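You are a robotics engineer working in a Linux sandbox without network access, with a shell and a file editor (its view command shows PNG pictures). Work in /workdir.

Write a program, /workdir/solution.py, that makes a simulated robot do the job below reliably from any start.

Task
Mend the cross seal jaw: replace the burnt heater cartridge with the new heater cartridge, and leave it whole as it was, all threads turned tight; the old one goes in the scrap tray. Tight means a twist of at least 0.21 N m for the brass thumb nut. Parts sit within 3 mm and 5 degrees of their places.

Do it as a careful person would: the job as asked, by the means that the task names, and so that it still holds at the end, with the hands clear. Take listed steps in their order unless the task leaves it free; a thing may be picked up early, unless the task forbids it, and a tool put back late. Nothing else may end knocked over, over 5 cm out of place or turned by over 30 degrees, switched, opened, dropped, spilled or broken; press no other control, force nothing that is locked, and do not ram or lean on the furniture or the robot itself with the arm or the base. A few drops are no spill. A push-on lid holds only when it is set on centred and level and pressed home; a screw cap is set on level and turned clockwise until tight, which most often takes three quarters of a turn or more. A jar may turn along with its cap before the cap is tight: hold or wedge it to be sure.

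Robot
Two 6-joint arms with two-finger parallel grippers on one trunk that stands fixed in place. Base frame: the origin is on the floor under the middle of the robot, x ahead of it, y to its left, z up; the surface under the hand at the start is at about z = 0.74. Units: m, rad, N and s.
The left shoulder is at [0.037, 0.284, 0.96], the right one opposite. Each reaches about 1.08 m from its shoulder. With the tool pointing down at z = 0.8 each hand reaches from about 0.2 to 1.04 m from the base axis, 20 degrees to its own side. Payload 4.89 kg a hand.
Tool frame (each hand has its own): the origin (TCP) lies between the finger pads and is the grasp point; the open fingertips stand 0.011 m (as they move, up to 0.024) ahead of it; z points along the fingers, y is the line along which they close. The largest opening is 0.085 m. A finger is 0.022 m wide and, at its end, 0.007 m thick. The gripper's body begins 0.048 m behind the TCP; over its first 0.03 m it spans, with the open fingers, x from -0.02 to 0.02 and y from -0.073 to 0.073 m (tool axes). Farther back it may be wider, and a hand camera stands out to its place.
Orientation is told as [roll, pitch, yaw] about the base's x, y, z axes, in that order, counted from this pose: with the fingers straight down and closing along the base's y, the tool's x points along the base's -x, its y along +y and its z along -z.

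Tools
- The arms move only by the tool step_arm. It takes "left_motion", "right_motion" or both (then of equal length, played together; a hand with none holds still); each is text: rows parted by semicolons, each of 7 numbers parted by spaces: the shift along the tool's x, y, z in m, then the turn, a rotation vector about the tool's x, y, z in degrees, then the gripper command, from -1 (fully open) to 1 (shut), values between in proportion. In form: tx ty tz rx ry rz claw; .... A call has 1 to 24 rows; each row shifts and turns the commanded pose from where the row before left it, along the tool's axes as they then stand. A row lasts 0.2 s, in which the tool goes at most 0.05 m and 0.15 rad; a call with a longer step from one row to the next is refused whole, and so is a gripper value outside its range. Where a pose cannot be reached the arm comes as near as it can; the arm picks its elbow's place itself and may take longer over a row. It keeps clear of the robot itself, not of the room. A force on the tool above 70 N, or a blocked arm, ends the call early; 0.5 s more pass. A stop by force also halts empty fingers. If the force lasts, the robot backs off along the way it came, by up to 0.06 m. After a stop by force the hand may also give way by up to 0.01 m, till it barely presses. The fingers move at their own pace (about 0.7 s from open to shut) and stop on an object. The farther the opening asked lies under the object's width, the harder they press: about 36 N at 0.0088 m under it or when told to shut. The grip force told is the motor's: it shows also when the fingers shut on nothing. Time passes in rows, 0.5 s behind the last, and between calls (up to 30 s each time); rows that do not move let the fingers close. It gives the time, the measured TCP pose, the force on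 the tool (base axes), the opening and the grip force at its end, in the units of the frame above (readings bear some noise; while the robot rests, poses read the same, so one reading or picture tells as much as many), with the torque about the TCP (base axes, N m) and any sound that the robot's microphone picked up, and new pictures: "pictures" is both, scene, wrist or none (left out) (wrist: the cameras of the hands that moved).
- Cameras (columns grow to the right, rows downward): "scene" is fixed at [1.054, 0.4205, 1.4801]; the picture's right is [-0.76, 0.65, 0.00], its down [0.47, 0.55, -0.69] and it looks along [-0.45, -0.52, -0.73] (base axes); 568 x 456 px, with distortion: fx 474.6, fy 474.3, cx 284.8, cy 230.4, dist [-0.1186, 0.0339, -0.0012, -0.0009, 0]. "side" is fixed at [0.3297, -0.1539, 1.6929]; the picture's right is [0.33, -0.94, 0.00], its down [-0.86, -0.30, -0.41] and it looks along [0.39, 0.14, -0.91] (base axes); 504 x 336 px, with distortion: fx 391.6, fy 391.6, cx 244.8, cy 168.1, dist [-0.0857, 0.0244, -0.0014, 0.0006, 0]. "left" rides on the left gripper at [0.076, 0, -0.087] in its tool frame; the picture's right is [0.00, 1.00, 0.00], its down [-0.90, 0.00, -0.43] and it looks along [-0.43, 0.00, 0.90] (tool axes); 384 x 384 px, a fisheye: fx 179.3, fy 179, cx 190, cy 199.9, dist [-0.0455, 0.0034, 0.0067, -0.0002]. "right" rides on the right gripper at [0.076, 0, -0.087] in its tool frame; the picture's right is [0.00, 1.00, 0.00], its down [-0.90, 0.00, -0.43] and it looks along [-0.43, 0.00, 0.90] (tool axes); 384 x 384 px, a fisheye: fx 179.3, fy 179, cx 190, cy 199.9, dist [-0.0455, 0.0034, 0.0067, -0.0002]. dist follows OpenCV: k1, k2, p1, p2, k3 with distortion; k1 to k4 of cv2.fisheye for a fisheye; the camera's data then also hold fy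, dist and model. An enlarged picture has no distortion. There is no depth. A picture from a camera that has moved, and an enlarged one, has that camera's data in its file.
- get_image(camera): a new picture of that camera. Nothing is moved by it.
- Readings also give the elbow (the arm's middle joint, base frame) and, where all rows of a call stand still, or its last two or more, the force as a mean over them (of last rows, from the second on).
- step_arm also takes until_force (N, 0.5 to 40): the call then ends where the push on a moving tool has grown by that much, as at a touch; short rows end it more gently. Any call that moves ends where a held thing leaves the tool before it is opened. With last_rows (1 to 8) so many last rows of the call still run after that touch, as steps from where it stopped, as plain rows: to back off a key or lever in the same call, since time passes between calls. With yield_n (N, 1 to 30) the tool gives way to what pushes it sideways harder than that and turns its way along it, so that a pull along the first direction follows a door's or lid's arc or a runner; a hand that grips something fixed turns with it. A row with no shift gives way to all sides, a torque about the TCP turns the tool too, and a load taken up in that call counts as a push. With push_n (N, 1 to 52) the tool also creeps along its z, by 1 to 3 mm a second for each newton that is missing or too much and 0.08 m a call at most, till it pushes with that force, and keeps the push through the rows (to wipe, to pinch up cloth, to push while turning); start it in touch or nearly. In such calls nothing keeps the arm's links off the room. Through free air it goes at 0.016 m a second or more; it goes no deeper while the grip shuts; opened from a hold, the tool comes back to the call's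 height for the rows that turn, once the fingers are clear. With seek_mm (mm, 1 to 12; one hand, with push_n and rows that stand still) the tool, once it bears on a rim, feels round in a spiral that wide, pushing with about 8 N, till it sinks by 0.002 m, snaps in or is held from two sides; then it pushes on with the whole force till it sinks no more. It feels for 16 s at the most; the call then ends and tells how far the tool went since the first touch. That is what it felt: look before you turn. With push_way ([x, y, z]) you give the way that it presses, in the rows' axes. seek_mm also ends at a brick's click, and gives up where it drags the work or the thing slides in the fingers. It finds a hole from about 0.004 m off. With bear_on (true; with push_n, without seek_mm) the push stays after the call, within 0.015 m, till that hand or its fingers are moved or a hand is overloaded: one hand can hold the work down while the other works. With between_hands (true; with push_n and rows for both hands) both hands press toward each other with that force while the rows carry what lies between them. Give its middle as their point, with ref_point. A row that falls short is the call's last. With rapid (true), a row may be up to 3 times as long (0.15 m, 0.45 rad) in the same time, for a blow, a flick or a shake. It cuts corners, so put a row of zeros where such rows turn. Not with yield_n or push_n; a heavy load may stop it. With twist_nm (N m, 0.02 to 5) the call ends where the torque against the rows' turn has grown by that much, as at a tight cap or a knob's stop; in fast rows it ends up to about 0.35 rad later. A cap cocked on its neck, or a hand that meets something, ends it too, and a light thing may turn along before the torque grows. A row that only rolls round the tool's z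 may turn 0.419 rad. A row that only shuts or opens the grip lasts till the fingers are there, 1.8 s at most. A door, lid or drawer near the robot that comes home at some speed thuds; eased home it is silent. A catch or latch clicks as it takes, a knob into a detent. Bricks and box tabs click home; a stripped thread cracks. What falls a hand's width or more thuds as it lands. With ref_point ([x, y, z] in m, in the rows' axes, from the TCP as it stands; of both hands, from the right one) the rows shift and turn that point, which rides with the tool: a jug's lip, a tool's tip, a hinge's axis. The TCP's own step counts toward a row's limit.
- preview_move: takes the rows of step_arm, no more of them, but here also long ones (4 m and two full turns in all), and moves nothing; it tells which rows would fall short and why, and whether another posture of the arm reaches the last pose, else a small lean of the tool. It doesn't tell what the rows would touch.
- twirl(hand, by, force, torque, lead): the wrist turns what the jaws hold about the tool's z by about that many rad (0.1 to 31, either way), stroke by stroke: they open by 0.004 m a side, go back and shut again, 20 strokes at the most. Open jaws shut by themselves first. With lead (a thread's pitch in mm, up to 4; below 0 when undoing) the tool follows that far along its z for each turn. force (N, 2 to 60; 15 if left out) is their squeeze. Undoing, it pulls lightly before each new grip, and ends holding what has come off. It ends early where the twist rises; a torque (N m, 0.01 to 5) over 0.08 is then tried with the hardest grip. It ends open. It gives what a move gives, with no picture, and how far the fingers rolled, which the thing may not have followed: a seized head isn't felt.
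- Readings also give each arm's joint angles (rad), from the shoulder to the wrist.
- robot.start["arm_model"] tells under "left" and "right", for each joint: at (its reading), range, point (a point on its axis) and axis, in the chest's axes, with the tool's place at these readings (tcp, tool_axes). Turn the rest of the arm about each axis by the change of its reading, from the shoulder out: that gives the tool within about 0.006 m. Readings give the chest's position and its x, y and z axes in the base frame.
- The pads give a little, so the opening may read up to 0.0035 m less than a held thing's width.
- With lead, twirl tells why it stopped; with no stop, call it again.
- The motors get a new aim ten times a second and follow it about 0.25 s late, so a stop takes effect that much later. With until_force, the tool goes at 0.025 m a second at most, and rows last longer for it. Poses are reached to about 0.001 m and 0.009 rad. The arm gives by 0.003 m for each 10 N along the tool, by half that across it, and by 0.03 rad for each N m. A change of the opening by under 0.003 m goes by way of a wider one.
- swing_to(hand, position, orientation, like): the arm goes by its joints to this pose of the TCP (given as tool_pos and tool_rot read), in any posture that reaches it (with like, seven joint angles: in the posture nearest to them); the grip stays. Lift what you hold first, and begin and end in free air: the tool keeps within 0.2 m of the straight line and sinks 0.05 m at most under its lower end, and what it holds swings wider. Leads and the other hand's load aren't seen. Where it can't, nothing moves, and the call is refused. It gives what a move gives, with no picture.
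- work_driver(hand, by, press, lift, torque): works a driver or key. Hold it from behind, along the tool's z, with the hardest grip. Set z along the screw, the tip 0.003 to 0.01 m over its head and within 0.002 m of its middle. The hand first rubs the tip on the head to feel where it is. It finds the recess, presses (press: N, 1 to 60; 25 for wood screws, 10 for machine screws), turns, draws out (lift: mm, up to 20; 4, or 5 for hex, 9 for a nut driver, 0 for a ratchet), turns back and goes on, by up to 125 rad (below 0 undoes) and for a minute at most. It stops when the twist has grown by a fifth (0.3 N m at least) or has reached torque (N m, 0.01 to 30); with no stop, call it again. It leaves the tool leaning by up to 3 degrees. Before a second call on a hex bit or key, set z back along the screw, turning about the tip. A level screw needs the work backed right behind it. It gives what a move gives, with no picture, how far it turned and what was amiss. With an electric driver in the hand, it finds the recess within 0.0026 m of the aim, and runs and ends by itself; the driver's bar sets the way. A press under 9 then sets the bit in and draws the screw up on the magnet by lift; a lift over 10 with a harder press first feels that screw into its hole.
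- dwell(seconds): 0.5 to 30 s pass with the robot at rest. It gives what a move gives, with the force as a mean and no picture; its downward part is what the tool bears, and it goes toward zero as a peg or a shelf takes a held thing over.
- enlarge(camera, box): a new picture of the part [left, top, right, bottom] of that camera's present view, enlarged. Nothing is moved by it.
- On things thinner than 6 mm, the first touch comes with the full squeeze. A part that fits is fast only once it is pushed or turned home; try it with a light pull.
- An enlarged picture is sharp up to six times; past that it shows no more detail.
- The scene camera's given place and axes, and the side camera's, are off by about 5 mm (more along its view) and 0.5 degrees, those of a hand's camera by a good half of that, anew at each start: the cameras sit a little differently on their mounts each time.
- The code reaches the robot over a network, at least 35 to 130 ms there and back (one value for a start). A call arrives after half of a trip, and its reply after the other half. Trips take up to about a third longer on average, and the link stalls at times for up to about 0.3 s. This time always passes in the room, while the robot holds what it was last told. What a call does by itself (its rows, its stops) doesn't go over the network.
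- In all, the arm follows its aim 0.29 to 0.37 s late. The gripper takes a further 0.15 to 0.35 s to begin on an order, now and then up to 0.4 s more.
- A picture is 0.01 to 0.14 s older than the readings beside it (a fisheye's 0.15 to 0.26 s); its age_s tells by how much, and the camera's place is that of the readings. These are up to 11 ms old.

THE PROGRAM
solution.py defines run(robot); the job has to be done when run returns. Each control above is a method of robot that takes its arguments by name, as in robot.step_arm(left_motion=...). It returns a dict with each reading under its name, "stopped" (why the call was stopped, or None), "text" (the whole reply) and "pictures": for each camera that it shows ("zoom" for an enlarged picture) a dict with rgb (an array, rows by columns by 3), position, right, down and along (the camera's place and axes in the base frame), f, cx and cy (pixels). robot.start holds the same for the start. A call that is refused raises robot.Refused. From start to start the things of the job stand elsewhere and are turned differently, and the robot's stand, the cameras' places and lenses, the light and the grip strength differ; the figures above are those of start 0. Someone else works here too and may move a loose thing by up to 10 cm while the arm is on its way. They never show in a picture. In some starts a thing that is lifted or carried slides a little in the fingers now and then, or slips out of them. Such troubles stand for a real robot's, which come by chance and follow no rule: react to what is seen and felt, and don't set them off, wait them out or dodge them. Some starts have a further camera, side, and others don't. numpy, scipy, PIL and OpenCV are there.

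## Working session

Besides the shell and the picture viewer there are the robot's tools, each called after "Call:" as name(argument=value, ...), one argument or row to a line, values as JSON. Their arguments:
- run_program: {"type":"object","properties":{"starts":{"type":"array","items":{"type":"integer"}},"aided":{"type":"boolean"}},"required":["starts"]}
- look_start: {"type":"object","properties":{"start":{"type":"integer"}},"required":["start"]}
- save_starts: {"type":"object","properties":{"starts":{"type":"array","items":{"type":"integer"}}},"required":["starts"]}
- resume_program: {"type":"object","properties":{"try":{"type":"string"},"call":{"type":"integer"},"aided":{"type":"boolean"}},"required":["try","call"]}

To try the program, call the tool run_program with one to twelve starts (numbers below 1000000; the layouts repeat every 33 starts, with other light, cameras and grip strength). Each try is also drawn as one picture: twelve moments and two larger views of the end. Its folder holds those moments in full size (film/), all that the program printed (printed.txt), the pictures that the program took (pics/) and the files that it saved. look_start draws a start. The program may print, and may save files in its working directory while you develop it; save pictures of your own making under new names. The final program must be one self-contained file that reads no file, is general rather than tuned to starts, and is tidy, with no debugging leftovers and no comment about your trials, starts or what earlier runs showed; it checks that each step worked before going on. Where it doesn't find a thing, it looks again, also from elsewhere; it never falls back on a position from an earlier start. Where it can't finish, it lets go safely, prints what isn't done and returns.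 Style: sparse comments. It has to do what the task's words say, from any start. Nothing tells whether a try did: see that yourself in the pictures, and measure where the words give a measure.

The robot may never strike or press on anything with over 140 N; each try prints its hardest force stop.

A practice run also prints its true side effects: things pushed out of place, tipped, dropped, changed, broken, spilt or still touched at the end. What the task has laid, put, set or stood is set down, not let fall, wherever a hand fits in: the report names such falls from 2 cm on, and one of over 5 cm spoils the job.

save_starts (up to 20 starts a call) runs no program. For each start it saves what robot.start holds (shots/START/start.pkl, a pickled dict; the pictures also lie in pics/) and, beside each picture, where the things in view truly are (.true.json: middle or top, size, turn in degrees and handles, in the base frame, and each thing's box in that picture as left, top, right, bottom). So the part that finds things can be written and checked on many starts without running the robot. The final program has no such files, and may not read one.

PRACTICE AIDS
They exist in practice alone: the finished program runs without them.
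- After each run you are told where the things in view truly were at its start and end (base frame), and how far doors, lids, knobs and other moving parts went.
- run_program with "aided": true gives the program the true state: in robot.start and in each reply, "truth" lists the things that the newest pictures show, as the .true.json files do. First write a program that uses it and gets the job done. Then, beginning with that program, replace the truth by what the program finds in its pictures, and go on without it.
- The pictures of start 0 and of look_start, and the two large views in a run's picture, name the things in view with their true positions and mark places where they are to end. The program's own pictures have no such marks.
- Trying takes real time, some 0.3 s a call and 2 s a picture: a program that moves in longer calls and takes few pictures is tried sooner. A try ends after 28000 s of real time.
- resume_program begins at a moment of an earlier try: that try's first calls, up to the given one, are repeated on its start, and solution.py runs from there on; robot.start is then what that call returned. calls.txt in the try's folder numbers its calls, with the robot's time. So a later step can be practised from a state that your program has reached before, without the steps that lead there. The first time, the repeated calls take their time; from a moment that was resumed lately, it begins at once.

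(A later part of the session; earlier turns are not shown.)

```bash
cd /workdir; sed -n 420,1100p dev/main.py | head -c 29000
```

```text
            self.aim, self.axes = self.aim + 0.7 * miss, rz(0.7 * slew) @ self.axes
            self.go(point)
        return True

    def touch(self, z, force=4):
        """Sinks toward z; True if it met something before."""
        return not self.go([*self.aim[:2], z], step=0.005, until_force=force)

    def bear(self, depth=0.002):
        self.go([*self.aim[:2], self.pos[2] - depth], rest=2)

    def fingers(self, opening):
        self.claw = 1 - 2 * min(opening, 0.085) / 0.085
        self.play([[0] * 6])
        if self.aim_lost:
            self.take_measured()

    def let_go(self):
        self.held = None
        self.fingers(self.width + 0.014)
        self.go([*self.aim[:2], max(self.aim[2], HOVER)])

    def check_held(self):
        if self.held and (self.width < self.grasped - 0.004 or 'left the tool' in self.stopped):
            thing = self.held
            thing.pose = np.array([*self.pos[:2], TABLE, nearest(self.yaw)])
            self.held = None
            self.fingers(self.grasped + 0.012)
            raise Lost(thing, 'slipped out of the fingers')

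    def travel(self, point, yaw=None, **options):
        """Goes to a point over the table by way of a safe height."""
        if self.aim[2] < HOVER - 0.005:
            self.go([*self.aim[:2], HOVER])
        if not self.held:
            self.claw, self.lean = -1.0, np.zeros(3)
        if not self.go(point, yaw, **options):
            self.withdraw()
            raise Retry('the way of the %s hand was blocked' % self.side)

    def withdraw(self):
        if self.aim[2] < TABLE + 0.2:
            self.go([*self.aim[:2], TABLE + 0.2])
        self.lean = np.zeros(3)
        if norm(self.aim - self.rest) > 0.01:
            self.go(self.rest, 0)

    def lean_toward(self, point):
        """Past its plain reach the hand leans outward; gives the TCP's place that puts the fingertips at the point."""
        angle = 0 if self.reaches(point) else (self.radius(point) - REACH + 0.01) / 0.22
        out = np.r_[point[:2] - self.base, 0] / self.radius(point)
        self.lean = rz(-self.yaw) @ np.cross(out, [0, 0, angle])
        return point - out * 0.02 * angle

    def picture(self):
        self.lens = View(self.robot.get_image(camera=self.side)['pictures'][self.side], self)
        return self.lens

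    def closeup(self, centre, radius):
        lens = self.lens or self.picture()
        points = (centre + drum(radius, 0, 0.02) - self.pos) @ self.rot @ lens.rot.T + lens.pos
        uv = lens.pixels(points)
        half = min(max(np.ptp(uv, axis=0).max() / 2, 32), 130)
        middle = np.clip((uv.min(0) + uv.max(0)) / 2, half, 383 - half)
        reply = self.robot.enlarge(camera=self.side, box=[int(v) for v in (*middle - half, *middle + half)])
        return View(reply['pictures']['zoom'], self)


class Job:
    def __init__(self, robot):
        self.robot = robot
        self.left, self.right = Hand(robot, 'left'), Hand(robot, 'right')
        self.jaw, self.tray = Thing('jaw', JAW), Thing('scrap tray', TRAY)
        self.new = Thing('new cartridge', NEW, (0, 0, 0.032))
        self.burnt = Thing('burnt cartridge', BURNT, (0, 0, 0.032), True)
        self.bar = Thing('crimp bar', BAR, (0, 0, BLOCK_TOP), True)
        self.bushes = [Thing('ceramic bush', BUSH, (x, 0, 0.05), True) for x in (-STUD, STUD)]
        self.nuts = [Thing('thumb nut', NUT, (x, 0, 0.066), True) for x in (-STUD, STUD)]
        self.parts = [self.new, self.burnt, self.bar, *self.bushes, *self.nuts]
        self.table, self.taken = np.zeros(GRID.shape[:2], bool), []
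        self.dragged, self.doubt = np.zeros(2), False

    def other(self, hand):
        return self.right if hand is self.left else self.left

    def home(self, part):
        return np.r_[placed(part.home, self.jaw.pose), self.jaw.pose[3]]

    def studs(self):
        return np.array([self.home(nut)[:2] for nut in self.nuts])

    def lying(self, but):
        return [t for t in (self.jaw, self.tray, *self.parts) if t is not but and t.pose is not None and not t.fitted]

    # Finding

    def overlook(self, hand, point):
        hand.travel(point, 0, rest=4)
        view = hand.picture()
        other = ndimage.uniform_filter(view.sample(view.likeness('any'), view.pixels(GRID)), 2)
        self.table |= view.sees(GRID) & (other < 0.45)
        return view

    def spot(self, view, thing, tried=(), level=TABLE):
        """The likeliest place of a thing in a picture."""
        last = thing.pose
        alike = [t for t in self.parts if t is not thing and t.kind.colour == thing.kind.colour]
        lying = [t for t in alike if t in self.lying(thing)]
        fitted = [view.pixels(self.home(t)[:3]) for t in alike if t.fitted and t.kind is thing.kind]
        table = GRID[self.margin() > 0.015] if thing in self.parts else GRID
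        ranked = [(score - (0 if last is None else norm(pose[:2] - last[:2])), pose)
                  for score, pose in candidates(view, thing.kind, view.pos, 0.45, level)
                  if among(table, pose)
                  and all(norm(pose[:2] - old[:2]) > 0.015 for old in tried)
                  and all(t.distance(pose[:3]) > 0.004 for t in lying)
                  and all(norm(view.pixels(pose[:3]) - uv) > 0.05 * view.pic['f'] for uv in fitted)]
        if ranked:
            pose = max(ranked, key=lambda item: item[0])[1]
            pose[3] = nearest(pose[3], 0 if last is None else last[3])
            return pose

    def inspect(self, hand, thing, pose, over=None):
        """Measures a thing from close above; None if it isn't there."""
        kind = thing.kind
        point = pose[:3] if over is None else placed(over, pose)
        yaw = pose[3] if abs(pose[3]) < 1.9 else nearest(pose[3])
        if hand.held:
            self.carry(hand, point, yaw, rest=4)
        else:
            hand.travel([*point[:2], HOVER + (0.05 if kind is TRAY else 0)], yaw, rest=4)
        view = hand.closeup(pose[:3], np.hypot(kind.length, kind.width) / 2 + 0.02)
        pose, quality = best_fit(view, kind, pose)
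        if quality > 0.62 and not (thing in self.parts and self.jaw.distance(pose[:3]) == 0):
            return pose

    def search(self, hand, thing):
        tried = []
        places = [] if thing.pose is None else [(*thing.pose[:2], 1.0)]
        places += [(x, y if hand is self.left else y - 0.3, z) for x, y, z in VANTAGES]
        for place in places:
            view = self.overlook(hand, place)
            for _ in range(2):
                guess = self.spot(view, thing, tried)
                if guess is None:
                    break
                pose = self.inspect(hand, thing, guess)
                if pose is not None:
                    return pose
                tried.append(guess)

    def feel(self, hand, thing):
        """Finds a part that does not lie flat on the table: its place from straight above, its height by touch."""
        tried = [place for place in thing.missed if thing.misses_at(place) > 2]
        for _ in range(3):
            pose = thing.pose
            for radius in (0.16, 0.1):
                yaw = nearest(np.arctan2(*(pose[:2] - hand.base)[::-1]) + np.pi / 2)
                hand.travel([*(pose[:2] + CAMERA[0] * rz(yaw)[:2, 0]), 0.95], yaw, rest=4)
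                pose = self.spot(hand.closeup(pose[:3], radius), thing, tried, TABLE + 0.02)
                if pose is None:
                    return None
            top = self.height(hand, self.clear_of_block(pose))
            if top > TABLE + 0.008:
                return np.r_[pose[:2], max(top - thing.kind.height, TABLE), nearest(pose[3])]
            tried.append(pose)

    def clear_of_block(self, pose):
        """Where the shut fingers can come down on something that lies beside the jaw's block."""
        x, y, _ = (pose[:3] - self.jaw.pose[:3]) @ rz(self.jaw.pose[3])
        if abs(x) < 0.1 and 0.022 < abs(y) < 0.03:
            y = np.sign(y) * 0.03
        return np.r_[placed(np.array([x, y, 0]), self.jaw.pose), pose[3]]

    def height(self, hand, pose, expected=None):
        """Feels how high the top of something is."""
        hand.travel([*pose[:2], HOVER], nearest(pose[3], nearest(hand.yaw)))
        hand.fingers(0)
        if expected is not None:
            hand.go([*pose[:2], min(expected + TIP + 0.022, HOVER)])
        hand.touch(TABLE + TIP + 0.003, 3)
        hand.bear(0.0015)
        top = hand.pos[2] - TIP
        hand.go([*hand.aim[:2], HOVER])
        return top

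    def look(self, hand, thing, over=None):
        """Brings the hand over a thing and its pose up to date."""
        thing.askew = False
        for _ in range(4):
            last = thing.pose
            pose = None if last is None else self.inspect(hand, thing, np.r_[last[:2], TABLE, last[3]], over)
            if pose is not None and norm(pose[:2] - last[:2]) < 0.006:
                thing.pose = pose
                return
            if pose is None:
                pose = self.search(hand, thing)
            if pose is None:
                break
            thing.pose = pose
        pose = self.feel(hand, thing) if thing in self.parts and thing.pose is not None else None
        if pose is None:
            raise Failed('the %s was not found' % thing.name)
        thing.pose, thing.askew = pose, True

    def find_tray(self):
        for hand in (self.right, self.left):
            self.other(hand).withdraw()
            self.tray.pose = self.search(hand, self.tray)
            if self.tray.pose is not None:
                return
        raise Failed('the scrap tray was not found')

    def survey(self):
        self.right.withdraw()
        self.overlook(self.left, VANTAGES[1])
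        self.look(self.left, self.jaw)
        views = []
        for y, z, yaw in ((0, 0, 0), (0.09, 0.03, 0), (-0.09, 0.03, 0), (0, 0.1, 0), (0, 0.1, 1.6), (0, 0, 1.6), (0, 0, -1.6)):
            self.left.travel(self.jaw.pose[:3] + [0, y, HOVER - TABLE + z], yaw, rest=5)
            views.append(self.left.closeup(self.jaw.pose[:3], 0.13))
        mount, pose, quality = calibrate(views, self.jaw.pose)
        if quality < 0.6:
            raise Retry('the views of the jaw do not agree')
        self.left.mount, self.jaw.pose = mount, pose
        self.look(self.left, self.new)

    def margin(self):
        """How far each place is from the edge of the table, as far as that has been seen."""
        table = np.any([self.table] + [thing.distance(GRID) < 0.03 for thing in self.lying(None)], 0)
        table = ndimage.binary_fill_holes(ndimage.binary_closing(np.pad(table, 3), iterations=3))
        return ndimage.distance_transform_edt(table)[3:-3, 3:-3] * CELL

    def room(self, but):
        """How far each place on the table is from its edges and from other things."""
        taken = [norm(GRID[..., :2] - place, axis=-1) - 0.02 for place in self.taken]
        return np.min([self.margin() - 0.02] + taken + [t.distance(GRID) for t in self.lying(but)], 0)

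    def free_place(self, thing, hands):
        room, best = self.room(thing), (np.inf, None)
        start = hands[0]
        cost = norm(GRID[..., :2] - start.pos[:2], axis=-1)
        for hand in hands:
            cost = cost + 20 * np.maximum(hand.radius(GRID) - 0.81, 0)
        for yaw in (nearest(start.yaw), -1.2, -0.6, 0, 0.6, 1.2):
            ends = np.linspace(-0.5, 0.5, 5)[:, None] * (thing.kind.length - thing.kind.width) * rz(yaw)[:2, 0] / CELL
            clear = np.min([ndimage.shift(room, end, order=0) for end in ends], 0)
            total = cost + 8 * np.maximum(0.06 - clear, 0) + 0.02 * abs(yaw - start.yaw)
            i = np.unravel_index(total.argmin(), total.shape)
            if total[i] < best[0]:
                best = total[i], np.r_[GRID[i], yaw]
        return best[1]

    # Taking and setting down

    def close_on(self, hand, thing, width):
        """Comes down open from above and shuts on the thing."""
        point = hand.lean_toward(thing.pose[:3] + [0, 0, thing.kind.grip])
        thing.askew |= hand.lean.any()
        thing.missed.append(thing.pose[:2])
        hand.fingers(width + (0.013 if hand.mount.any() else 0.026))
        hand.go([*point[:2], HOVER])
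        if not thing.askew:
            hand.go(point + [0, 0, 0.028], step=0.02)
        if thing.askew or thing.fitted and thing.slim:
            hand.settle([*point[:2], hand.aim[2]])
            hand.touch(max(point[2] - 0.003, TABLE + thing.kind.grip), 3)
            hand.bear(0)
        elif not hand.settle(point + [0, 0, 0.002], step=0.005, until_force=6) or not hand.go(point):
            raise Retry('the fingers met something on the way to the %s' % thing.name)
        hand.fingers(0)
        if not (0.01 if thing.askew else width - 0.004) < hand.width < width + 0.004:
            hand.fingers(width + 0.013)
            raise Retry('the fingers missed the %s' % thing.name)
        thing.missed.clear()
        hand.offset = (thing.pose[:3] - hand.pos) @ hand.rot * [1, 0, 1]

    def draw_up(self, hand):
        """Raises the held part off the jaw, giving way to the studs."""
        thing, start = hand.held, hand.pos[2]
        top = TABLE + STUD_TOP + thing.kind.grip + 0.004
        for _ in range(8):
            clear = hand.go([*hand.aim[:2], max(top, start)], step=0.005, until_force=11 if thing is self.bar else 7)
            if clear and hand.force[2] > -10:
                return
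            hand.go([*hand.aim[:2] + hand.force[:2] * 0.00015, hand.pos[2]], rest=2)
            if hand.force[2] < -10:
                break
        hand.go([*hand.aim[:2], start], step=0.003, until_force=20)
        hand.bear(0)
        thing.pose = np.r_[hand.pos[:2], TABLE, nearest(hand.yaw)]
        hand.let_go()
        raise Lost(thing, 'is stuck')

    def hoist(self, hand, guided=True):
        if hand.held.goes_low():
            hand.go([*hand.aim[:2], LOW + hand.offset[2]], step=0.01)
        elif hand.aim[2] < HOVER - 0.005:
            if guided:
                self.draw_up(hand)
            hand.go([*hand.aim[:2], HOVER], step=0.025)

    def lift(self, hand, thing):
        hand.held, hand.grasped = thing, hand.width
        self.hoist(hand, thing.fitted or thing.askew)
        thing.fitted = False

    def is_fast(self, hand):
        """A light pull tells whether the gripped nut is on its thread."""
        back = hand.aim
        fast = not hand.rise(0.014, step=0.002, until_force=5) or hand.force[2] < -5
        if fast:
            hand.go(back)
        return fast

    def regrip(self, hand, wrist):
        hand.fingers(NUT.width + 0.01)
        hand.wind(wrist)
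        hand.fingers(0)
        if abs(hand.width - NUT.width) > 0.004:
            raise Retry('the fingers missed the thumb nut')

    def unscrew(self, hand):
        for stroke in range(12):
            hand.roll(STROKE, PITCH * STROKE / (2 * np.pi))
            if (stroke + 1) * PITCH * STROKE / (2 * np.pi) > THREAD and not self.is_fast(hand):
                return
            self.regrip(hand, -STROKE / 2)
        raise Retry('a thumb nut does not come off')

    def nudge(self, hand, thing):
        """Draws a part away from its neighbours with the fingertips on its top; a cartridge rolls half as far."""
        ways = [rz(thing.pose[3] + turn)[:, 1] for turn in np.arange(0, 6, np.pi if thing.slim else np.pi / 4)]
        room = self.room(thing) - np.maximum(hand.radius(GRID) - 0.88, 0)
        way = max(ways, key=lambda w: room[norm(GRID - thing.pose[:3] * [1, 1, 0] - 0.04 * w - [0, 0, TABLE], axis=-1) < 0.02].sum())
        start = self.clear_of_block(thing.pose)
        hand.travel([*start[:2], HOVER], start[3])
        hand.fingers(0)
        hand.touch(TABLE + TIP + 0.003, 3)
        z = hand.pos[2] - (0.004 if thing is self.bar else 0.0015)
        for stroke in [0.008] * 4 if thing.slim else [0.03]:
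            hand.go([*hand.aim[:2], z], step=0.003, rest=1)
            hand.go(hand.aim + way * stroke, step=0.003, rest=1)
            hand.rise(0.006)
            hand.go(hand.aim - way * stroke / 2)

    def pick(self, hand, thing):
        """Takes a part from where it is; False if it must be looked for anew."""
        if thing.fitted:
            self.look(hand, self.jaw, thing.home)
            thing.pose = self.home(thing)
            if thing.misses_at(thing.pose) > 1:
                thing.fitted = False
                return False
        else:
            self.look(hand, thing)
        if not hand.reaches(thing.pose, leaning=not thing.fitted):
            return False
        if not thing.fitted and hand.reaches(thing.pose) and thing.misses_at(thing.pose) % 2:
            thing.missed.append(thing.pose[:2])
            self.nudge(hand, thing)
            return False
        threaded = thing.fitted and thing.kind is NUT
        if threaded:
            hand.wind(-STROKE / 2)
        else:
            hand.go(yaw=nearest(thing.pose[3], hand.yaw))
        self.close_on(hand, thing, thing.kind.width)
        if threaded:
            self.unscrew(hand)
        self.lift(hand, thing)
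        return True

    def fetch(self, hand, thing):
        """Ends with the part squarely in this hand, by way of the table and the other hand if need be."""
        for _ in range(6):
            self.bring_near()
            taker = self.left if thing.fitted else hand
            if not thing.fitted and not hand.reaches(thing.pose):
                taker = min(self.left, self.right, key=lambda h: h.radius(thing.pose))
            self.other(taker).withdraw()
            if self.pick(taker, thing):
                if taker is hand and not thing.askew:
                    return
                self.park(taker, hand)
        raise Retry('the %s could not be taken' % thing.name)

    def route(self, hand, goal):
        """The shortest way round the studs; None if there is none."""
        corners = placed(np.array([[x, y, 0] for x in (-0.15, 0, 0.15) for y in (-0.075, 0.075)]), self.jaw.pose)
        table = GRID[self.margin() > 0.06]
        corners = [point[:2] for point in corners if hand.reaches(point) and among(table, point)]
        ways = [np.array([hand.aim[:2], *via, goal[:2]]) for n in range(4) for via in permutations(corners, n)]
        clear = [w for w in ways if norm(np.linspace(w[:-1], w[1:], 30)[..., None, :] - self.studs(), axis=-1).min() > 0.061]
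        return min(clear, key=lambda w: norm(np.diff(w, axis=0), axis=1).sum() + 0.01 * len(w), default=None)

    def carry(self, hand, goal, yaw, **options):
        """Brings the held part over a place."""
        way = self.route(hand, goal) if hand.held.goes_low() else None
        if way is None:
            return hand.travel([*goal[:2], HOVER], yaw, **options)
        self.hoist(hand)
        for point in way[1:]:
            if not hand.go([*point, hand.aim[2]], yaw, step=0.025, **options):
                raise Retry('the way of the %s was blocked' % hand.held.name)

    def set_down(self, hand, pose, slack=0.008):
        thing, z = hand.held, pose[2] + hand.held.kind.grip
        self.carry(hand, pose, pose[3])
        hand.go([*pose[:2], z + (0.055 if thing.askew else 0.035)])
        hand.touch(z - 0.008, 3)
        hand.bear(0.001)
        if hand.pos[2] > z + slack:
            self.taken.append(pose[:2])
            return False
        thing.pose = np.r_[(hand.pos + hand.rot @ hand.offset)[:2], pose[2:]]
        hand.let_go()
        return True

    def park(self, hand, *others):
        for slack in (0.008, 0.008, 0.03, np.inf):
            if self.set_down(hand, self.free_place(hand.held, (hand, *others)), slack):
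                return

    # Fitting

    def sink(self, hand, z, slack):
        """Lowers the held part to z, giving way to what guides it; False if it stands over slack higher."""
        for _ in range(8):
            before = hand.pos[2]
            hand.touch(z - 0.006, 5)
            if hand.pos[2] < z - 0.004:
                raise Retry('the jaw is not under the %s' % hand.held.name)
            hand.bear()
            if hand.pos[2] < z + 0.0016 or before - hand.pos[2] < 0.0006 and norm(hand.force[:2]) < 2.5:
                break
            hand.go(hand.aim + np.r_[hand.force[:2], 0] * 0.00015)
        return hand.pos[2] < z + slack

    def insert(self, hand, entry, seat, slack):
        """Feels the held part into its place on the jaw; entry and seat are heights of its underside."""
        thing = hand.held
        aim = self.home(thing)[:3] - hand.rot @ hand.offset
        entry, seat = (TABLE + z + hand.offset[2] for z in (entry, seat))
        hand.go([*aim[:2], min(hand.aim[2], entry + 0.02)], step=0.02)
        for x, y in PROBES:
            point = aim + hand.rot @ [x / 1000, y / 1000, 0]
            hand.settle([*point[:2], entry + 0.008], step=0.008)
            if self.sink(hand, max(seat, TABLE + BLOCK_TOP + TIP), slack):
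                return
            hand.go([*hand.aim[:2], entry + 0.009], step=0.006)
        raise Retry('the %s did not go into its place' % thing.name)

    def mount(self, hand):
        thing = hand.held
        self.look(hand, self.jaw, thing.home)
        if not hand.reaches(self.home(thing)):
            raise Retry('the jaw is out of reach')
        hand.go(yaw=nearest(self.jaw.pose[3], hand.yaw))
        if thing.kind is NUT:
            hand.wind(STROKE / 2)
            self.insert(hand, STUD_TOP, thing.home[2] + THREAD, 0.0035)
            hand.roll(-STROKE, -PITCH * STROKE / (2 * np.pi))
            if not self.is_fast(hand):
                raise Retry('the thumb nut did not take the thread')
            hand.held, thing.fitted = None, True
            self.screw_down(hand)
        else:
            self.insert(hand, BLOCK_TOP if thing is self.new else STUD_TOP, thing.home[2], 0.0075)
            hand.bear(0)
            thing.fitted = True
        hand.let_go()

    def screw_down(self, hand):
        for _ in range(8):
            self.regrip(hand, STROKE / 2)
            if not hand.roll(-STROKE, -PITCH * STROKE / (2 * np.pi), twist_nm=0.15):
                break
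        for _ in range(4):
            hand.fingers(NUT.width + 0.01)
            hand.wind(0.5)
            hand.read(self.robot.twirl(hand=hand.side, by=2.0, force=40, torque=TWIST, lead=PITCH * 1000))
            hand.yaw += hand.sign * (hand.wrist - 0.5)
            hand.take_measured()
            if 'torque asked' in hand.stopped:
                return
        raise Retry('a thumb nut does not get tight')

    def sits(self, part):
        """Feels whether the top of a fitted part is as high as it should be."""
        top = self.home(part)[2] + part.kind.height
        spots = {self.new: (-0.036, 0.036), self.bar: (0,)}.get(part, [part.home[0]])
        poses = [np.r_[placed(np.array([x, 0, 0]), self.jaw.pose), self.jaw.pose[3]] for x in spots]
        return all(abs(self.height(self.left, pose, top) - top) < 0.002 for pose in poses)

    # The jaw itself

    def drag(self, move):
        jaw = self.jaw
        ends = np.array([jaw.pose[:2], jaw.pose[:2] + move])
        hand = self.left if self.left.radius(ends).max() < 0.905 else min(self.left, self.right, key=lambda h: h.radius(ends).max())
        self.other(hand).withdraw()
        self.look(hand, jaw)
        if not hand.reaches(jaw.pose):
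            raise Failed('the jaw is out of reach')
        hand.go(yaw=nearest(jaw.pose[3], hand.yaw))
        self.close_on(hand, jaw, 0.04)
        start = hand.pos
        hand.go(hand.aim + np.r_[move, 0], step=0.006, rest=2)
        jaw.pose[:2] += (hand.pos - start)[:2]
        self.dragged += (hand.pos - start)[:2]
        hand.go(hand.pos, rest=2)
        hand.let_go()

    def bring_near(self):
        """Slides the jaw toward the left arm if a stud is at the end of its reach."""
        hand, jaw = self.left, self.jaw
        if hand.radius(self.studs()).max() < 0.9:
            return
        room, near = self.room(jaw), GRID[..., :2] - jaw.pose[:2]
        moves = [m for m in near[norm(near, axis=-1) < 0.14][::3] if hand.radius(self.studs() + m).max() < 0.885]
        if not moves:
            raise Failed('the jaw is out of reach')

        def cost(move):
            swept = np.min([jaw.distance(GRID - np.r_[move * k, 0]) for k in (0.5, 1)], 0) == 0
            return norm(move) + 4 * max(0.03 - room[swept].min(), 0)

        self.drag(min(moves, key=cost))

    def put_back(self):
        if norm(self.dragged) > 0.005:
            self.drag(-self.dragged)

    # The steps

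    def take_off(self, thing):
        self.fetch(self.left, thing)
        self.park(self.left)

    def put_on(self, thing):
        if thing.fitted:
            self.take_off(thing)
        if thing is self.bar and self.doubt:
            self.look(self.left, self.jaw)
            if not (self.new.fitted and self.sits(self.new)):
                self.put_on(self.new)
        self.fetch(self.left, thing)
        self.mount(self.left)
        if thing.kind is not BUSH and not self.sits(thing):
            raise Retry('the %s does not sit right' % thing.name)

    def in_tray(self):
        ends = placed(box(BURNT.length, 0, 0, 0), self.burnt.pose)
        return not self.burnt.fitted and self.tray.distance(ends).max() == 0

    def scrap(self):
        hand = self.left if self.left.radius(self.tray.pose) < 0.86 else min(self.left, self.right, key=lambda h: h.radius(self.tray.pose))
        if self.burnt.missed and self.in_tray():
            return
        if self.burnt.fitted:
            self.fetch(self.left, self.burnt)
            self.park(self.left, hand)
        self.fetch(hand, self.burnt)
        self.look(hand, self.tray)
        if not self.set_down(hand, np.r_[self.tray.pose[:2], TABLE + 0.004, nearest(self.tray.pose[3], hand.yaw)]):
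            raise Retry('the burnt cartridge did not reach the floor of the tray')
        self.look(hand, self.tray)
        if not self.in_tray():
            raise Retry('the burnt cartridge is not in the tray')

    def free_hands(self):
        for hand in (self.left, self.right):
            if hand.held:
                self.hoist(hand)
                self.park(hand)
            elif hand.aim[2] < HOVER - 0.005:
                hand.let_go()

    def stand_back(self):
        self.right.withdraw()
        self.left.withdraw()

    def attempt(self, step, *args):
        for tries in range(10):
            self.doubt = tries > 0
            try:
                self.free_hands()
                return step(*args)
            except Retry as trouble:
                print('%s; trying again' % trouble)
                if isinstance(trouble, Lost):
                    part = trouble.thing
                    part.fitted = norm(part.pose[:2] - self.home(part)[:2]) < 0.01
                    part.missed = [self.home(part)[:2]] if part.fitted else []
        raise Failed('it went wrong again and again')

    def steps(self):
        yield 'find the scrap tray', self.find_tray
        yield 'find the jaw and the new cartridge', self.survey
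        for thing in (*self.nuts, *self.bushes, self.bar):
            yield 'take off the ' + thing.name, self.take_off, thing
        yield 'put the burnt cartridge in the scrap tray', self.scrap
        for thing in (self.new, self.bar, *self.bushes, *self.nuts):
            yield 'fit the ' + thing.name, self.put_on, thing
        yield 'put the jaw back where it stood', self.put_back
        yield 'take the hands away', self.stand_back


def run(robot):
    job = Job(robot)
    steps = list(job.steps())
    try:
        while steps:
            job.attempt(*steps[0][1:])
            steps.pop(0)
        print('Done: the new cartridge is in, both nuts are tight, the burnt one is in the scrap tray.')
    except (Failed, robot.Refused) as trouble:
        print('Stopped: %s. Not done: %s.' % (trouble, '; '.join(step[0] for step in steps)))
        with suppress(Failed, robot.Refused):
            job.attempt(job.stand_back)
```

```bash
cd /workdir; cat dev/debug.py; echo ------; cat dev/x_drop.py; echo ------; cat dev/mk.sh; cat dev/ed.py; echo; cat dev/x_cycle.py; cat dev/off.py; cat dev/ms.py
```

```text
# ---- development hooks ----
import pickle, traceback
np.set_printoptions(precision=1, suppress=True, linewidth=220)
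LOG = dict(views=[], fits=[])
NOW = dict(t=0, truth=[], reply={})
TRUE = {'jaw': 'jaw block', 'scrap tray': 'scrap tray', 'new cartridge': 'new heater', 'burnt cartridge': 'burnt heater', 'crimp bar': 'crimp bar', 'ceramic bush': 'bush', 'thumb nut': 'thumb nut'}
import builtins
FILE = open('log.txt', 'w')
def say(*a): builtins.print('%6.1f' % NOW['t'], *a, file=FILE, flush=True)
def print(*a): say('PRINT', *a); builtins.print(*[str(x)[:110] for x in a])
SEEN = {}
def watch(o, name):
    hands = [np.array(o[h + '_tool_pos']) for h in ('left', 'right') if h + '_tool_pos' in o]
    if not hands: return
    groups = {}
    for t in o.get('truth') or []:
        if 'centre' in t: groups.setdefault(t['name'], []).append(t)
    for n, ts in groups.items():
        old = SEEN.setdefault(n, [])
        for t in ts:
            c = np.array(t['centre'])
            if not old or (len(old) < 2 and ('nut' in n or 'bush' in n) and norm(old[0][0] - c) > 0.05): old.append([c, t['tilt'], t['yaw']]); continue
            k = min(old, key=lambda e: norm(e[0] - c)); d = min(norm(h - c) for h in hands)
            if len(old) == 1 and norm(k[0] - c) > 0.004 and (d > 0.035 or c[2] < 0.75 and k[0][2] < 0.75): say('   MOVED', n, k[0] * 1000, k[2], '->', c * 1000, t['yaw'], 'tilt', t['tilt'], 'hand at %.0f mm' % (d * 1000), name)
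            k[:] = c, t['tilt'], t['yaw']
class Spy:
    def __init__(s, robot): s.r = robot; s.start = robot.start; s.Refused = robot.Refused
    def __getattr__(s, name):
        def call(**kw):
            o = getattr(s.r, name)(**kw)
            NOW.update(t=o.get('t', NOW['t']), truth=o.get('truth') or [], reply=o)
            st = o.get('stopped') or ''; watch(o, name)
            if st and 'as much as was asked' not in st and 'torque' not in st and 'on nothing' not in st: say('   STOP', st[:150])
            snd = [o[k] for k in o if 'sound' in k]
            if snd: say('   SOUND', snd)
            return o
        return call
def true_of(name, near):
    c = [t for t in NOW['truth'] if TRUE[name] in t['name'] and 'centre' in t]
    return min(c, key=lambda t: norm(np.array(t['centre'][:2]) - near[:2])) if c else None
def wrap(owner, name, after):
    f = getattr(owner, name)
    def g(*a, **k):
        r = f(*a, **k); after(r, *a, **k); return r
    setattr(owner, name, g)
def _view(r, v, pic, hand):
    v.id = len(LOG['views'])
    LOG['views'].append(dict(pic=pic, pos=hand.pos, rot=hand.rot, width=hand.width, mount=hand.mount, wood=hand.wood, side=hand.side, truth=NOW['truth'], t=NOW['t'], held=hand.held and hand.held.name))
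wrap(View, '__init__', _view)
_fit = best_fit
def best_fit(view, kind, pose, *a, **k):
    r = _fit(view, kind, pose, *a, **k); NOW['fit'] = r
    LOG['fits'].append(dict(view=view.id, kind=[n for n, v in globals().items() if v is kind and n.isupper()][:1], start=pose, result=r)); return r
_cal = calibrate
def calibrate(views, pose):
    r = _cal(views, pose); say('mount', r[0][:3] * 1000, r[0][3:] * 1000, 'q %.2f' % r[2]); return r
def _insp(r, job, hand, thing, pose, *a, **k):
    p, q = NOW['fit'][:2]; t = true_of(thing.name, p)
    e = '' if not t else 'err %s %.1f tilt %s' % (((p[:3] - t['centre']) * [1, 1, 0] @ hand.rot)[:2] * 1000, np.degrees(nearest(p[3] - np.radians(t['yaw']))) if thing.kind.length != thing.kind.width else 0, t['tilt'])
    say(' see v%d' % (len(LOG['views']) - 1), thing.name, '(%.3f %.3f %d)' % (p[0], p[1], np.degrees(p[3])), 'q %.2f' % q, 'moved %.1f' % (norm(p[:2] - pose[:2]) * 1000), e, '' if r is not None else 'REJECTED')
wrap(Job, 'inspect', _insp)
def inhand(hand):
    th = hand.held; t = th and true_of(th.name, hand.pos)
    return '' if not t else 'in hand %s tilt %s' % ((np.array(t['centre']) - hand.pos) @ hand.rot * 1000, t['tilt'])
wrap(Job, 'lift', lambda r, job, hand, thing: say(' lifted', thing.name, 'w', hand.width, 'off', hand.offset * 1000, inhand(hand)))
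wrap(Job, 'sink', lambda r, job, hand, z, *a: say(' sink', r, 'dz %.1f' % ((hand.pos[2] - z) * 1000), 'F', hand.force, inhand(hand)))
wrap(Job, 'is_fast', lambda r, job, hand: say(' fast', r))
wrap(Job, 'set_down', lambda r, job, hand, pose, *a: say(' down', r, '(%.3f %.3f)' % tuple(pose[:2])))
wrap(Job, 'screw_down', lambda r, job, hand, *a: say(' tight z %.4f' % hand.pos[2]))
wrap(Job, 'drag', lambda r, job, move: say(' dragged', move * 1000, job.dragged * 1000))
wrap(Job, 'height', lambda r, job, hand, pose, expected=None: say(' tap %.4f' % r, expected and '%+.1f' % ((r - expected) * 1000), 'F', hand.force))
wrap(Job, 'feel', lambda r, job, hand, thing: say(' felt', thing.name, None if r is None else r * [1000, 1000, 1000, 57.3], true_of(thing.name, thing.pose)))
wrap(Job, 'nudge', lambda r, job, hand, thing: say(' nudged', thing.name))
_fingers = Hand.fingers
def fingers(hand, opening):
    _fingers(hand, opening)
    if opening == 0 and hand.pos[2] < 0.77: say(' shut', hand.side, hand.pos * 1000, hand.width, hand.force)
Hand.fingers = fingers
_go = Hand.go
def go(hand, *a, **k):
    r = _go(hand, *a, **k)
    th = hand.held; t = th and true_of(th.name, hand.pos)
    if t:
        rel = (np.array(t['centre']) - hand.pos) @ hand.rot * 1000
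        old = NOW.get('rel')
        if old and old[0] is th and (norm(rel - old[1]) > 2 or abs(t['tilt'] - old[2]) > 8): say('   SLID', th.name, old[1], '->', rel, 'tilt', t['tilt'], 'w', hand.width)
        NOW['rel'] = (th, rel, t['tilt'])
    elif not th: NOW['rel'] = None
    return r
Hand.go = go
_attempt = Job.attempt
def attempt(job, step, *a):
    say('==', step.__name__, *[t.name for t in a]); return _attempt(job, step, *a)
Job.attempt = attempt
_run = run
def run(robot):
    try: _run(Spy(robot))
    except Exception: builtins.print('CRASH', traceback.format_exc().strip().split('\n')[-1]); say(traceback.format_exc())
    finally:
        pickle.dump(LOG, open('log.pkl', 'wb'))
_let_go = Hand.let_go
def let_go(hand):
    if not hand.held and 0.037 < hand.width < 0.042: say(' end of drag F', hand.force, (hand.pos - hand.aim) * 1000)
    _let_go(hand)
Hand.let_go = let_go
_bear = Hand.bear
def bear(hand, depth=0.002):
    if not hand.held and 0.037 < hand.width < 0.042: say(' drag F', hand.force, (hand.pos - hand.aim) * 1000)
    _bear(hand, depth)
Hand.bear = bear
------

def truth_near(job, thing, near):
    job.left.picture()
    used = [t.pose[:2] if not t.fitted else job.home(t)[:2] for t in job.parts if t is not thing and t.kind is thing.kind]
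    c = [t for t in NOW['truth'] if TRUE[thing.name] in t['name'] and 'centre' in t]
    if len(c) > 1: c.remove(min(c, key=lambda t: norm(np.array(t['centre'][:2]) - used[0])))
    return c[0] if c else None

def _run(robot):
    job = Job(robot); h = job.left
    job.attempt(job.survey)
    rng = np.random.default_rng(int(job.jaw.pose[0] * 1e5))
    for thing in (*job.nuts, *job.bushes, job.bar):
        for k in range(5):
            job.fetch(h, thing)
            if k == 0:
                a = rng.uniform(0, 6.28); h.go(h.aim + rng.uniform(0.005, 0.04) * rz(a)[:, 0])
            else:
                p = job.free_place(thing, (h,)); h.travel([*p[:2], HOVER])
            at = h.pos.copy(); h.held = None; thing.fitted = False
            h.claw = 1 - 2 * (h.width + 0.006) / 0.085
            v = rng.normal(size=2) * (0.012 if k % 2 else 0.0)
            h.play([[v[0], v[1], 0, 0, 0, 0]] * 4 + [[0] * 6] * 8); h.take_measured()
            h.travel([*at[:2], 1.0], 0, rest=10)
            t = truth_near(job, thing, at)
            if t is None: say('DROP', thing.name, k, 'unseen'); break
            c = np.array(t['centre']); thing.pose = np.r_[c[:2], TABLE, nearest(np.radians(t['yaw']))]
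            local = (c - job.jaw.pose[:3]) @ rz(job.jaw.pose[3])
            say('DROP', thing.name, k, 'moved %.0f' % (norm(c[:2] - at[:2]) * 1000), 'z %.0f' % ((c[2] - TABLE) * 1000), 'tilt', t['tilt'], 'yaw', t['yaw'], 'jaw xy', local[:2] * 1000, 'view', len(LOG['views']))
            plain = (t['tilt'] < 3 or thing.kind is BUSH and t['tilt'] > 177) and c[2] < TABLE + 0.0095 and job.jaw.distance(c) > 0.025
            if not plain:
                for yaw in (0, 1.0):
                    h.travel([*c[:2], HOVER], yaw, rest=4); h.closeup(np.r_[c[:2], TABLE], np.hypot(thing.kind.length, thing.kind.width) / 2 + 0.02)
                h.travel([c[0] + 0.076, c[1], HOVER], 0, rest=4); h.closeup(np.r_[c[:2], TABLE], np.hypot(thing.kind.length, thing.kind.width) / 2 + 0.02)
                break
    job.stand_back()
------
cd /workdir && cat dev/main.py dev/debug.py "$@" > solution.py
class Ed:
    def __init__(s,p='/workdir/dev/main.py'): s.p=p; s.s=open(p).read()
    def __call__(s,a,b,n=1):
        assert s.s.count(a)==n,(a,s.s.count(a)); s.s=s.s.replace(a,b)
    def save(s): open(s.p,'w').write(s.s)


def _run(robot):
    job = Job(robot); h = job.left
    job.attempt(job.survey)
    thing = job.nuts[0]
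    job.attempt(job.take_off, thing)
    for k in range(16):
        h.picture(); t = true_of(thing.name, thing.pose)
        if t['tilt'] > 5: say('tumbled', t); break
        thing.pose = np.r_[t['centre'][:2], TABLE, nearest(np.radians(t['yaw'] + (0, 15, 0, 22)[k % 4]))]
        try:
            job.fetch(h, thing); w = h.width
            h.rise(0.0, rest=8)
            job.set_down(h, np.r_[thing.pose[:3], h.yaw])
            say('CYCLE', k, 'ok', w)
        except Retry as e:
            say('CYCLE', k, e, h.grasped); h.let_go()
    job.stand_back()
import sys,pickle,glob,types
sys.path.insert(0,'/workdir/dev')
from main import *
import main
np.set_printoptions(precision=2,suppress=True,linewidth=200)
def mk(d,wood=None,mount=None):
    h=types.SimpleNamespace(pos=d['pos'],rot=d['rot'],width=d['width'],mount=d.get('mount',np.zeros(6)) if mount is None else mount,wood=d.get('wood',wood))
    return View(d['pic'],h)
# ms.py size cols run:view ...  plain contact sheet over several runs
from off import *
size,cols=int(sys.argv[1]),int(sys.argv[2]); ims=[]; C={}
for a in sys.argv[3:]:
    r,i=a.split(':'); L=C.setdefault(r,pickle.load(open(glob.glob(f'runs/{r}/log.pkl')[0],'rb')))
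    for j in i.split(','):
        im=cv2.resize(L['views'][int(j)]['pic']['rgb'],(size,size),interpolation=cv2.INTER_AREA); cv2.putText(im,r[9:]+':'+j,(3,14),0,0.5,(255,255,0),1); ims.append(im)
ims+=[ims[0]*0]*(-len(ims)%cols)
cv2.imwrite('view/a.png',np.vstack([np.hstack(ims[i:i+cols]) for i in range(0,len(ims),cols)])[...,::-1])
```

```bash
cd /workdir; ls runs | tail -30; grep -h DROP runs/029_*/log.txt | awk '{$1=""; print}' | grep -v "tilt 0 \|tilt 0.0 " | head -60; PYTHONPATH=dev python3 dev/ms.py 256 5 029_start1010:16,18,21,23,31,33,38,40 029_start0:16,18 029_start998:16,28,30,33,35
```

```text
026_start1011
026_start1014
026_start991
026_start993
026_start994
026_start997
026_start999
027_start0
028_start1000
028_start1004
028_start1007
028_start1008
028_start1010
028_start1011
028_start1012
028_start1013
028_start1014
028_start996
028_start998
028_start999
029_start0
029_start1000
029_start1008
029_start1010
029_start1013
029_start998
030_start0
030_start1000
030_start1008
030_start998
 DROP thumb nut 0 moved 519 z -686 tilt 180 yaw 147.0 jaw xy [-177.7 521.3] view 16
 DROP thumb nut 0 moved 27 z 15 tilt 146 yaw 179.0 jaw xy [-123.5 -6. ] view 16
 DROP thumb nut 0 moved 110 z 8 tilt 180 yaw 14.0 jaw xy [ 26. 122.4] view 21
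 DROP ceramic bush 0 moved 204 z 10 tilt 90 yaw -97.0 jaw xy [231.9 135.4] view 31
 DROP crimp bar 1 moved 30 z 17 tilt 90 yaw -153.0 jaw xy [-170.5 -53.7] view 38
 DROP thumb nut 0 moved 66 z 8 tilt 180 yaw -24.0 jaw xy [-75.3 -82.2] view 16
 DROP thumb nut 0 moved 121 z 8 tilt 180 yaw -14.0 jaw xy [ 65.8 138.2] view 21
 DROP ceramic bush 0 moved 114 z 8 tilt 180 yaw 145.0 jaw xy [ 86.3 -121. ] view 31
 DROP thumb nut 0 moved 44 z 61 tilt 180 yaw -71.0 jaw xy [-13.8 -6.8] view 16
 DROP thumb nut 1 moved 66 z 8 tilt 180 yaw 151.0 jaw xy [217. -75.5] view 23
 DROP ceramic bush 0 moved 99 z 10 tilt 90 yaw -35.0 jaw xy [ -63.9 -128.8] view 28
 DROP ceramic bush 0 moved 20 z 24 tilt 90 yaw -88.0 jaw xy [96.1 8. ] view 33
 DROP crimp bar 0 unseenTraceback (most recent call last):
  File "/workdir/dev/ms.py", line 2, in <module>
    from off import *
  File "/workdir/dev/off.py", line 3, in <module>
    from main import *
  File "/workdir/dev/main.py", line 9, in <module>
    import cv2
ModuleNotFoundError: No module named 'cv2'
```

View /workdir/view/a.png

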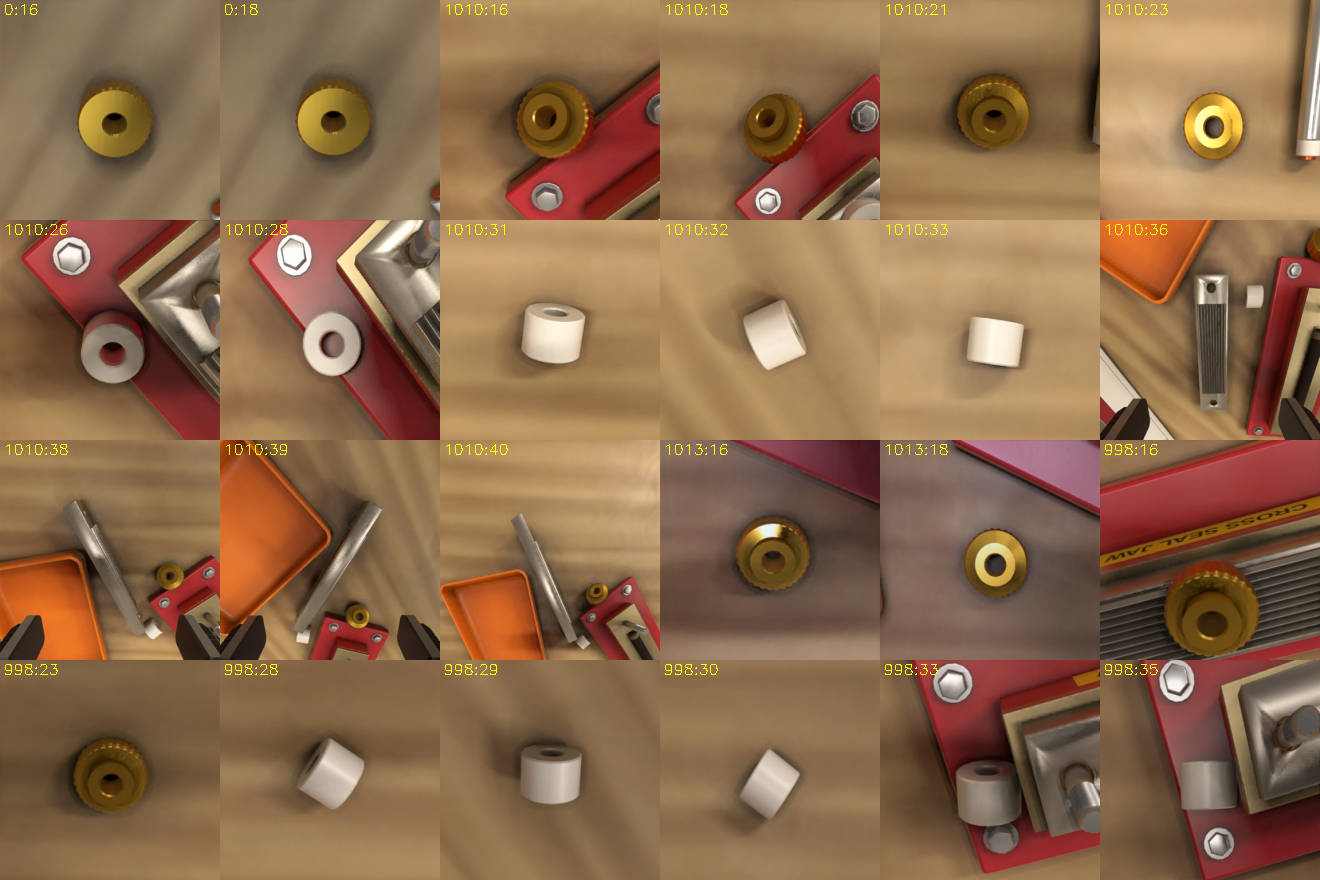

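```bash
cd /workdir; echo $PYTHONPATH; for f in runs/*/log.txt; do n=$(grep -c "slipped" $f); w=$(grep -c "== take_off" $f); [ $w -ge 1 ] && echo "$f $n $(grep slipped $f | sed 's/PRINT the //; s/ slipped.*//' | tr -s ' ' | tr '\n' ';')"; done | awk '$2>0'; echo; grep -l "== take_off" runs/*/log.txt | wc -l; grep -h -B3 -A6 "slipped" runs/028_*/log.txt | cut -c1-190 | head -70
```

```text
runs/023_start110/log.txt 1  424.1 new cartridge;
runs/023_start38/log.txt 1  363.1 burnt cartridge;
runs/026_start1014/log.txt 1  645.8 thumb nut;
runs/026_start994/log.txt 1  512.5 burnt cartridge;
runs/026_start997/log.txt 1  622.8 thumb nut;
runs/026_start999/log.txt 3  502.0 crimp bar; 521.7 crimp bar; 570.0 burnt cartridge;
runs/028_start1012/log.txt 1  427.6 burnt cartridge;
runs/028_start1013/log.txt 1  736.8 thumb nut;
runs/028_start1014/log.txt 1  424.5 burnt cartridge;
runs/030_start0/log.txt 1  570.6 CYCLE 15 the thumb nut;
runs/030_start1000/log.txt 1  178.6 CYCLE 0 the thumb nut;
runs/030_start998/log.txt 1  365.0 CYCLE 8 the thumb nut;

33
 412.1  see v25 burnt cartridge (0.596 -0.046 -65) q 1.00 moved 2.4 err [-1.9 -1.3] -0.2 tilt 0 
 423.9  shut right [595.3 -46.1 765.4] 0.0125 [0.1 0.1 0.4]
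 426.0    STOP stopped in row 5 (right hand): the held thing left the tool; the commanded pose is now the measured one
 427.6 PRINT the burnt cartridge slipped out of the fingers; trying again
 429.3  see v26 burnt cartridge (0.594 -0.047 -65) q 1.00 moved 1.6 err [-2.3 -0.7] 0.3 tilt 5 
 439.0  shut right [595.1 -47.4 765.5] 0.0126 [ 0.1 -0.   0. ]
 440.8  lifted burnt cartridge w 0.0126 off [ 0.3 -0.  25.5] in hand [ 1.9  0.5 18.9] tilt 5
 446.3  see v27 scrap tray (0.846 -0.198 89) q 0.89 moved 0.6 err [-1.7 -1.3] -0.3 tilt 0 
 456.2  down True (0.846 -0.198)
 458.1  see v28 scrap tray (0.847 -0.198 89) q 0.94 moved 0.4 err [-1.7 -1.7] -0.2 tilt 0 
--
 721.3  see v39 thumb nut (0.654 0.144 68) q 1.00 moved 1.4 err [-0.2  1.2] 0.0 tilt 0 
 733.0  shut left [653.7 143.2 766.2] 0.0299 [-0.1  0.   0.4]
 735.3    STOP stopped in row 5 (left hand): the held thing left the tool; the commanded pose is now the measured one
 736.8 PRINT the thumb nut slipped out of the fingers; trying again
 738.5  see v40 thumb nut (0.649 0.146 68) q 1.00 moved 4.7 err [-0.2  1.4] 0.0 tilt 0 
 749.5  shut left [648.3 145.3 765.7] 0.0297 [ 0.3 -0.   0.2]
 751.3  lifted thumb nut w 0.0297 off [-0.6 -0.  25.7] in hand [-0.4  0.2 17.4] tilt 0
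 753.4  see v41 jaw (0.728 0.046 67) q 0.98 moved 0.5 err [ 0.  -0.1] -0.2 tilt 0 
 767.2  sink True dz -0.7 F [-2.  -1.   3.6] in hand [-0.2 -0.3 17.2] tilt 0
 773.6  fast True
--
 418.6  lifted burnt cartridge w 0.0125 off [ 0.1 -0.  25.4] in hand [-12.7   0.   19.4] tilt 0
 423.1    MOVED burnt heater cartridge [729.  -3. 850.] 90.0 -> [ 870. -213.  751.] 87.0 tilt 162 hand at 169 mm step_arm
 423.1    STOP stopped in row 10 (right hand): the held thing left the tool; the commanded pose is now the measured one
 424.5 PRINT the burnt cartridge slipped out of the fingers; trying again
 426.4  see v25 burnt cartridge (0.846 -0.201 89) q 0.00 moved 0.0 err [-11.6  24.4] 2.7 tilt 162 REJECTED
 439.3  see v27 burnt cartridge (0.871 -0.230 87) q 0.94 moved 7.4 err [16.7 -0.7] 0.1 tilt 162 
 441.8  see v28 burnt cartridge (0.871 -0.228 86) q 0.44 moved 2.0 err [14.7 -1.4] -0.0 tilt 162 REJECTED
 453.2  see v30 burnt cartridge (0.872 -0.213 86) q 0.94 moved 4.0 err [ 0.3 -1.8] -0.1 tilt 162 
 455.1  see v31 burnt cartridge (0.872 -0.213 86) q 0.99 moved 0.2 err [ 0.1 -1.6] -0.1 tilt 162 
 467.3  shut right [ 871.6 -213.7  768.2] 0.0124 [-1.   0.3  6.3]
```

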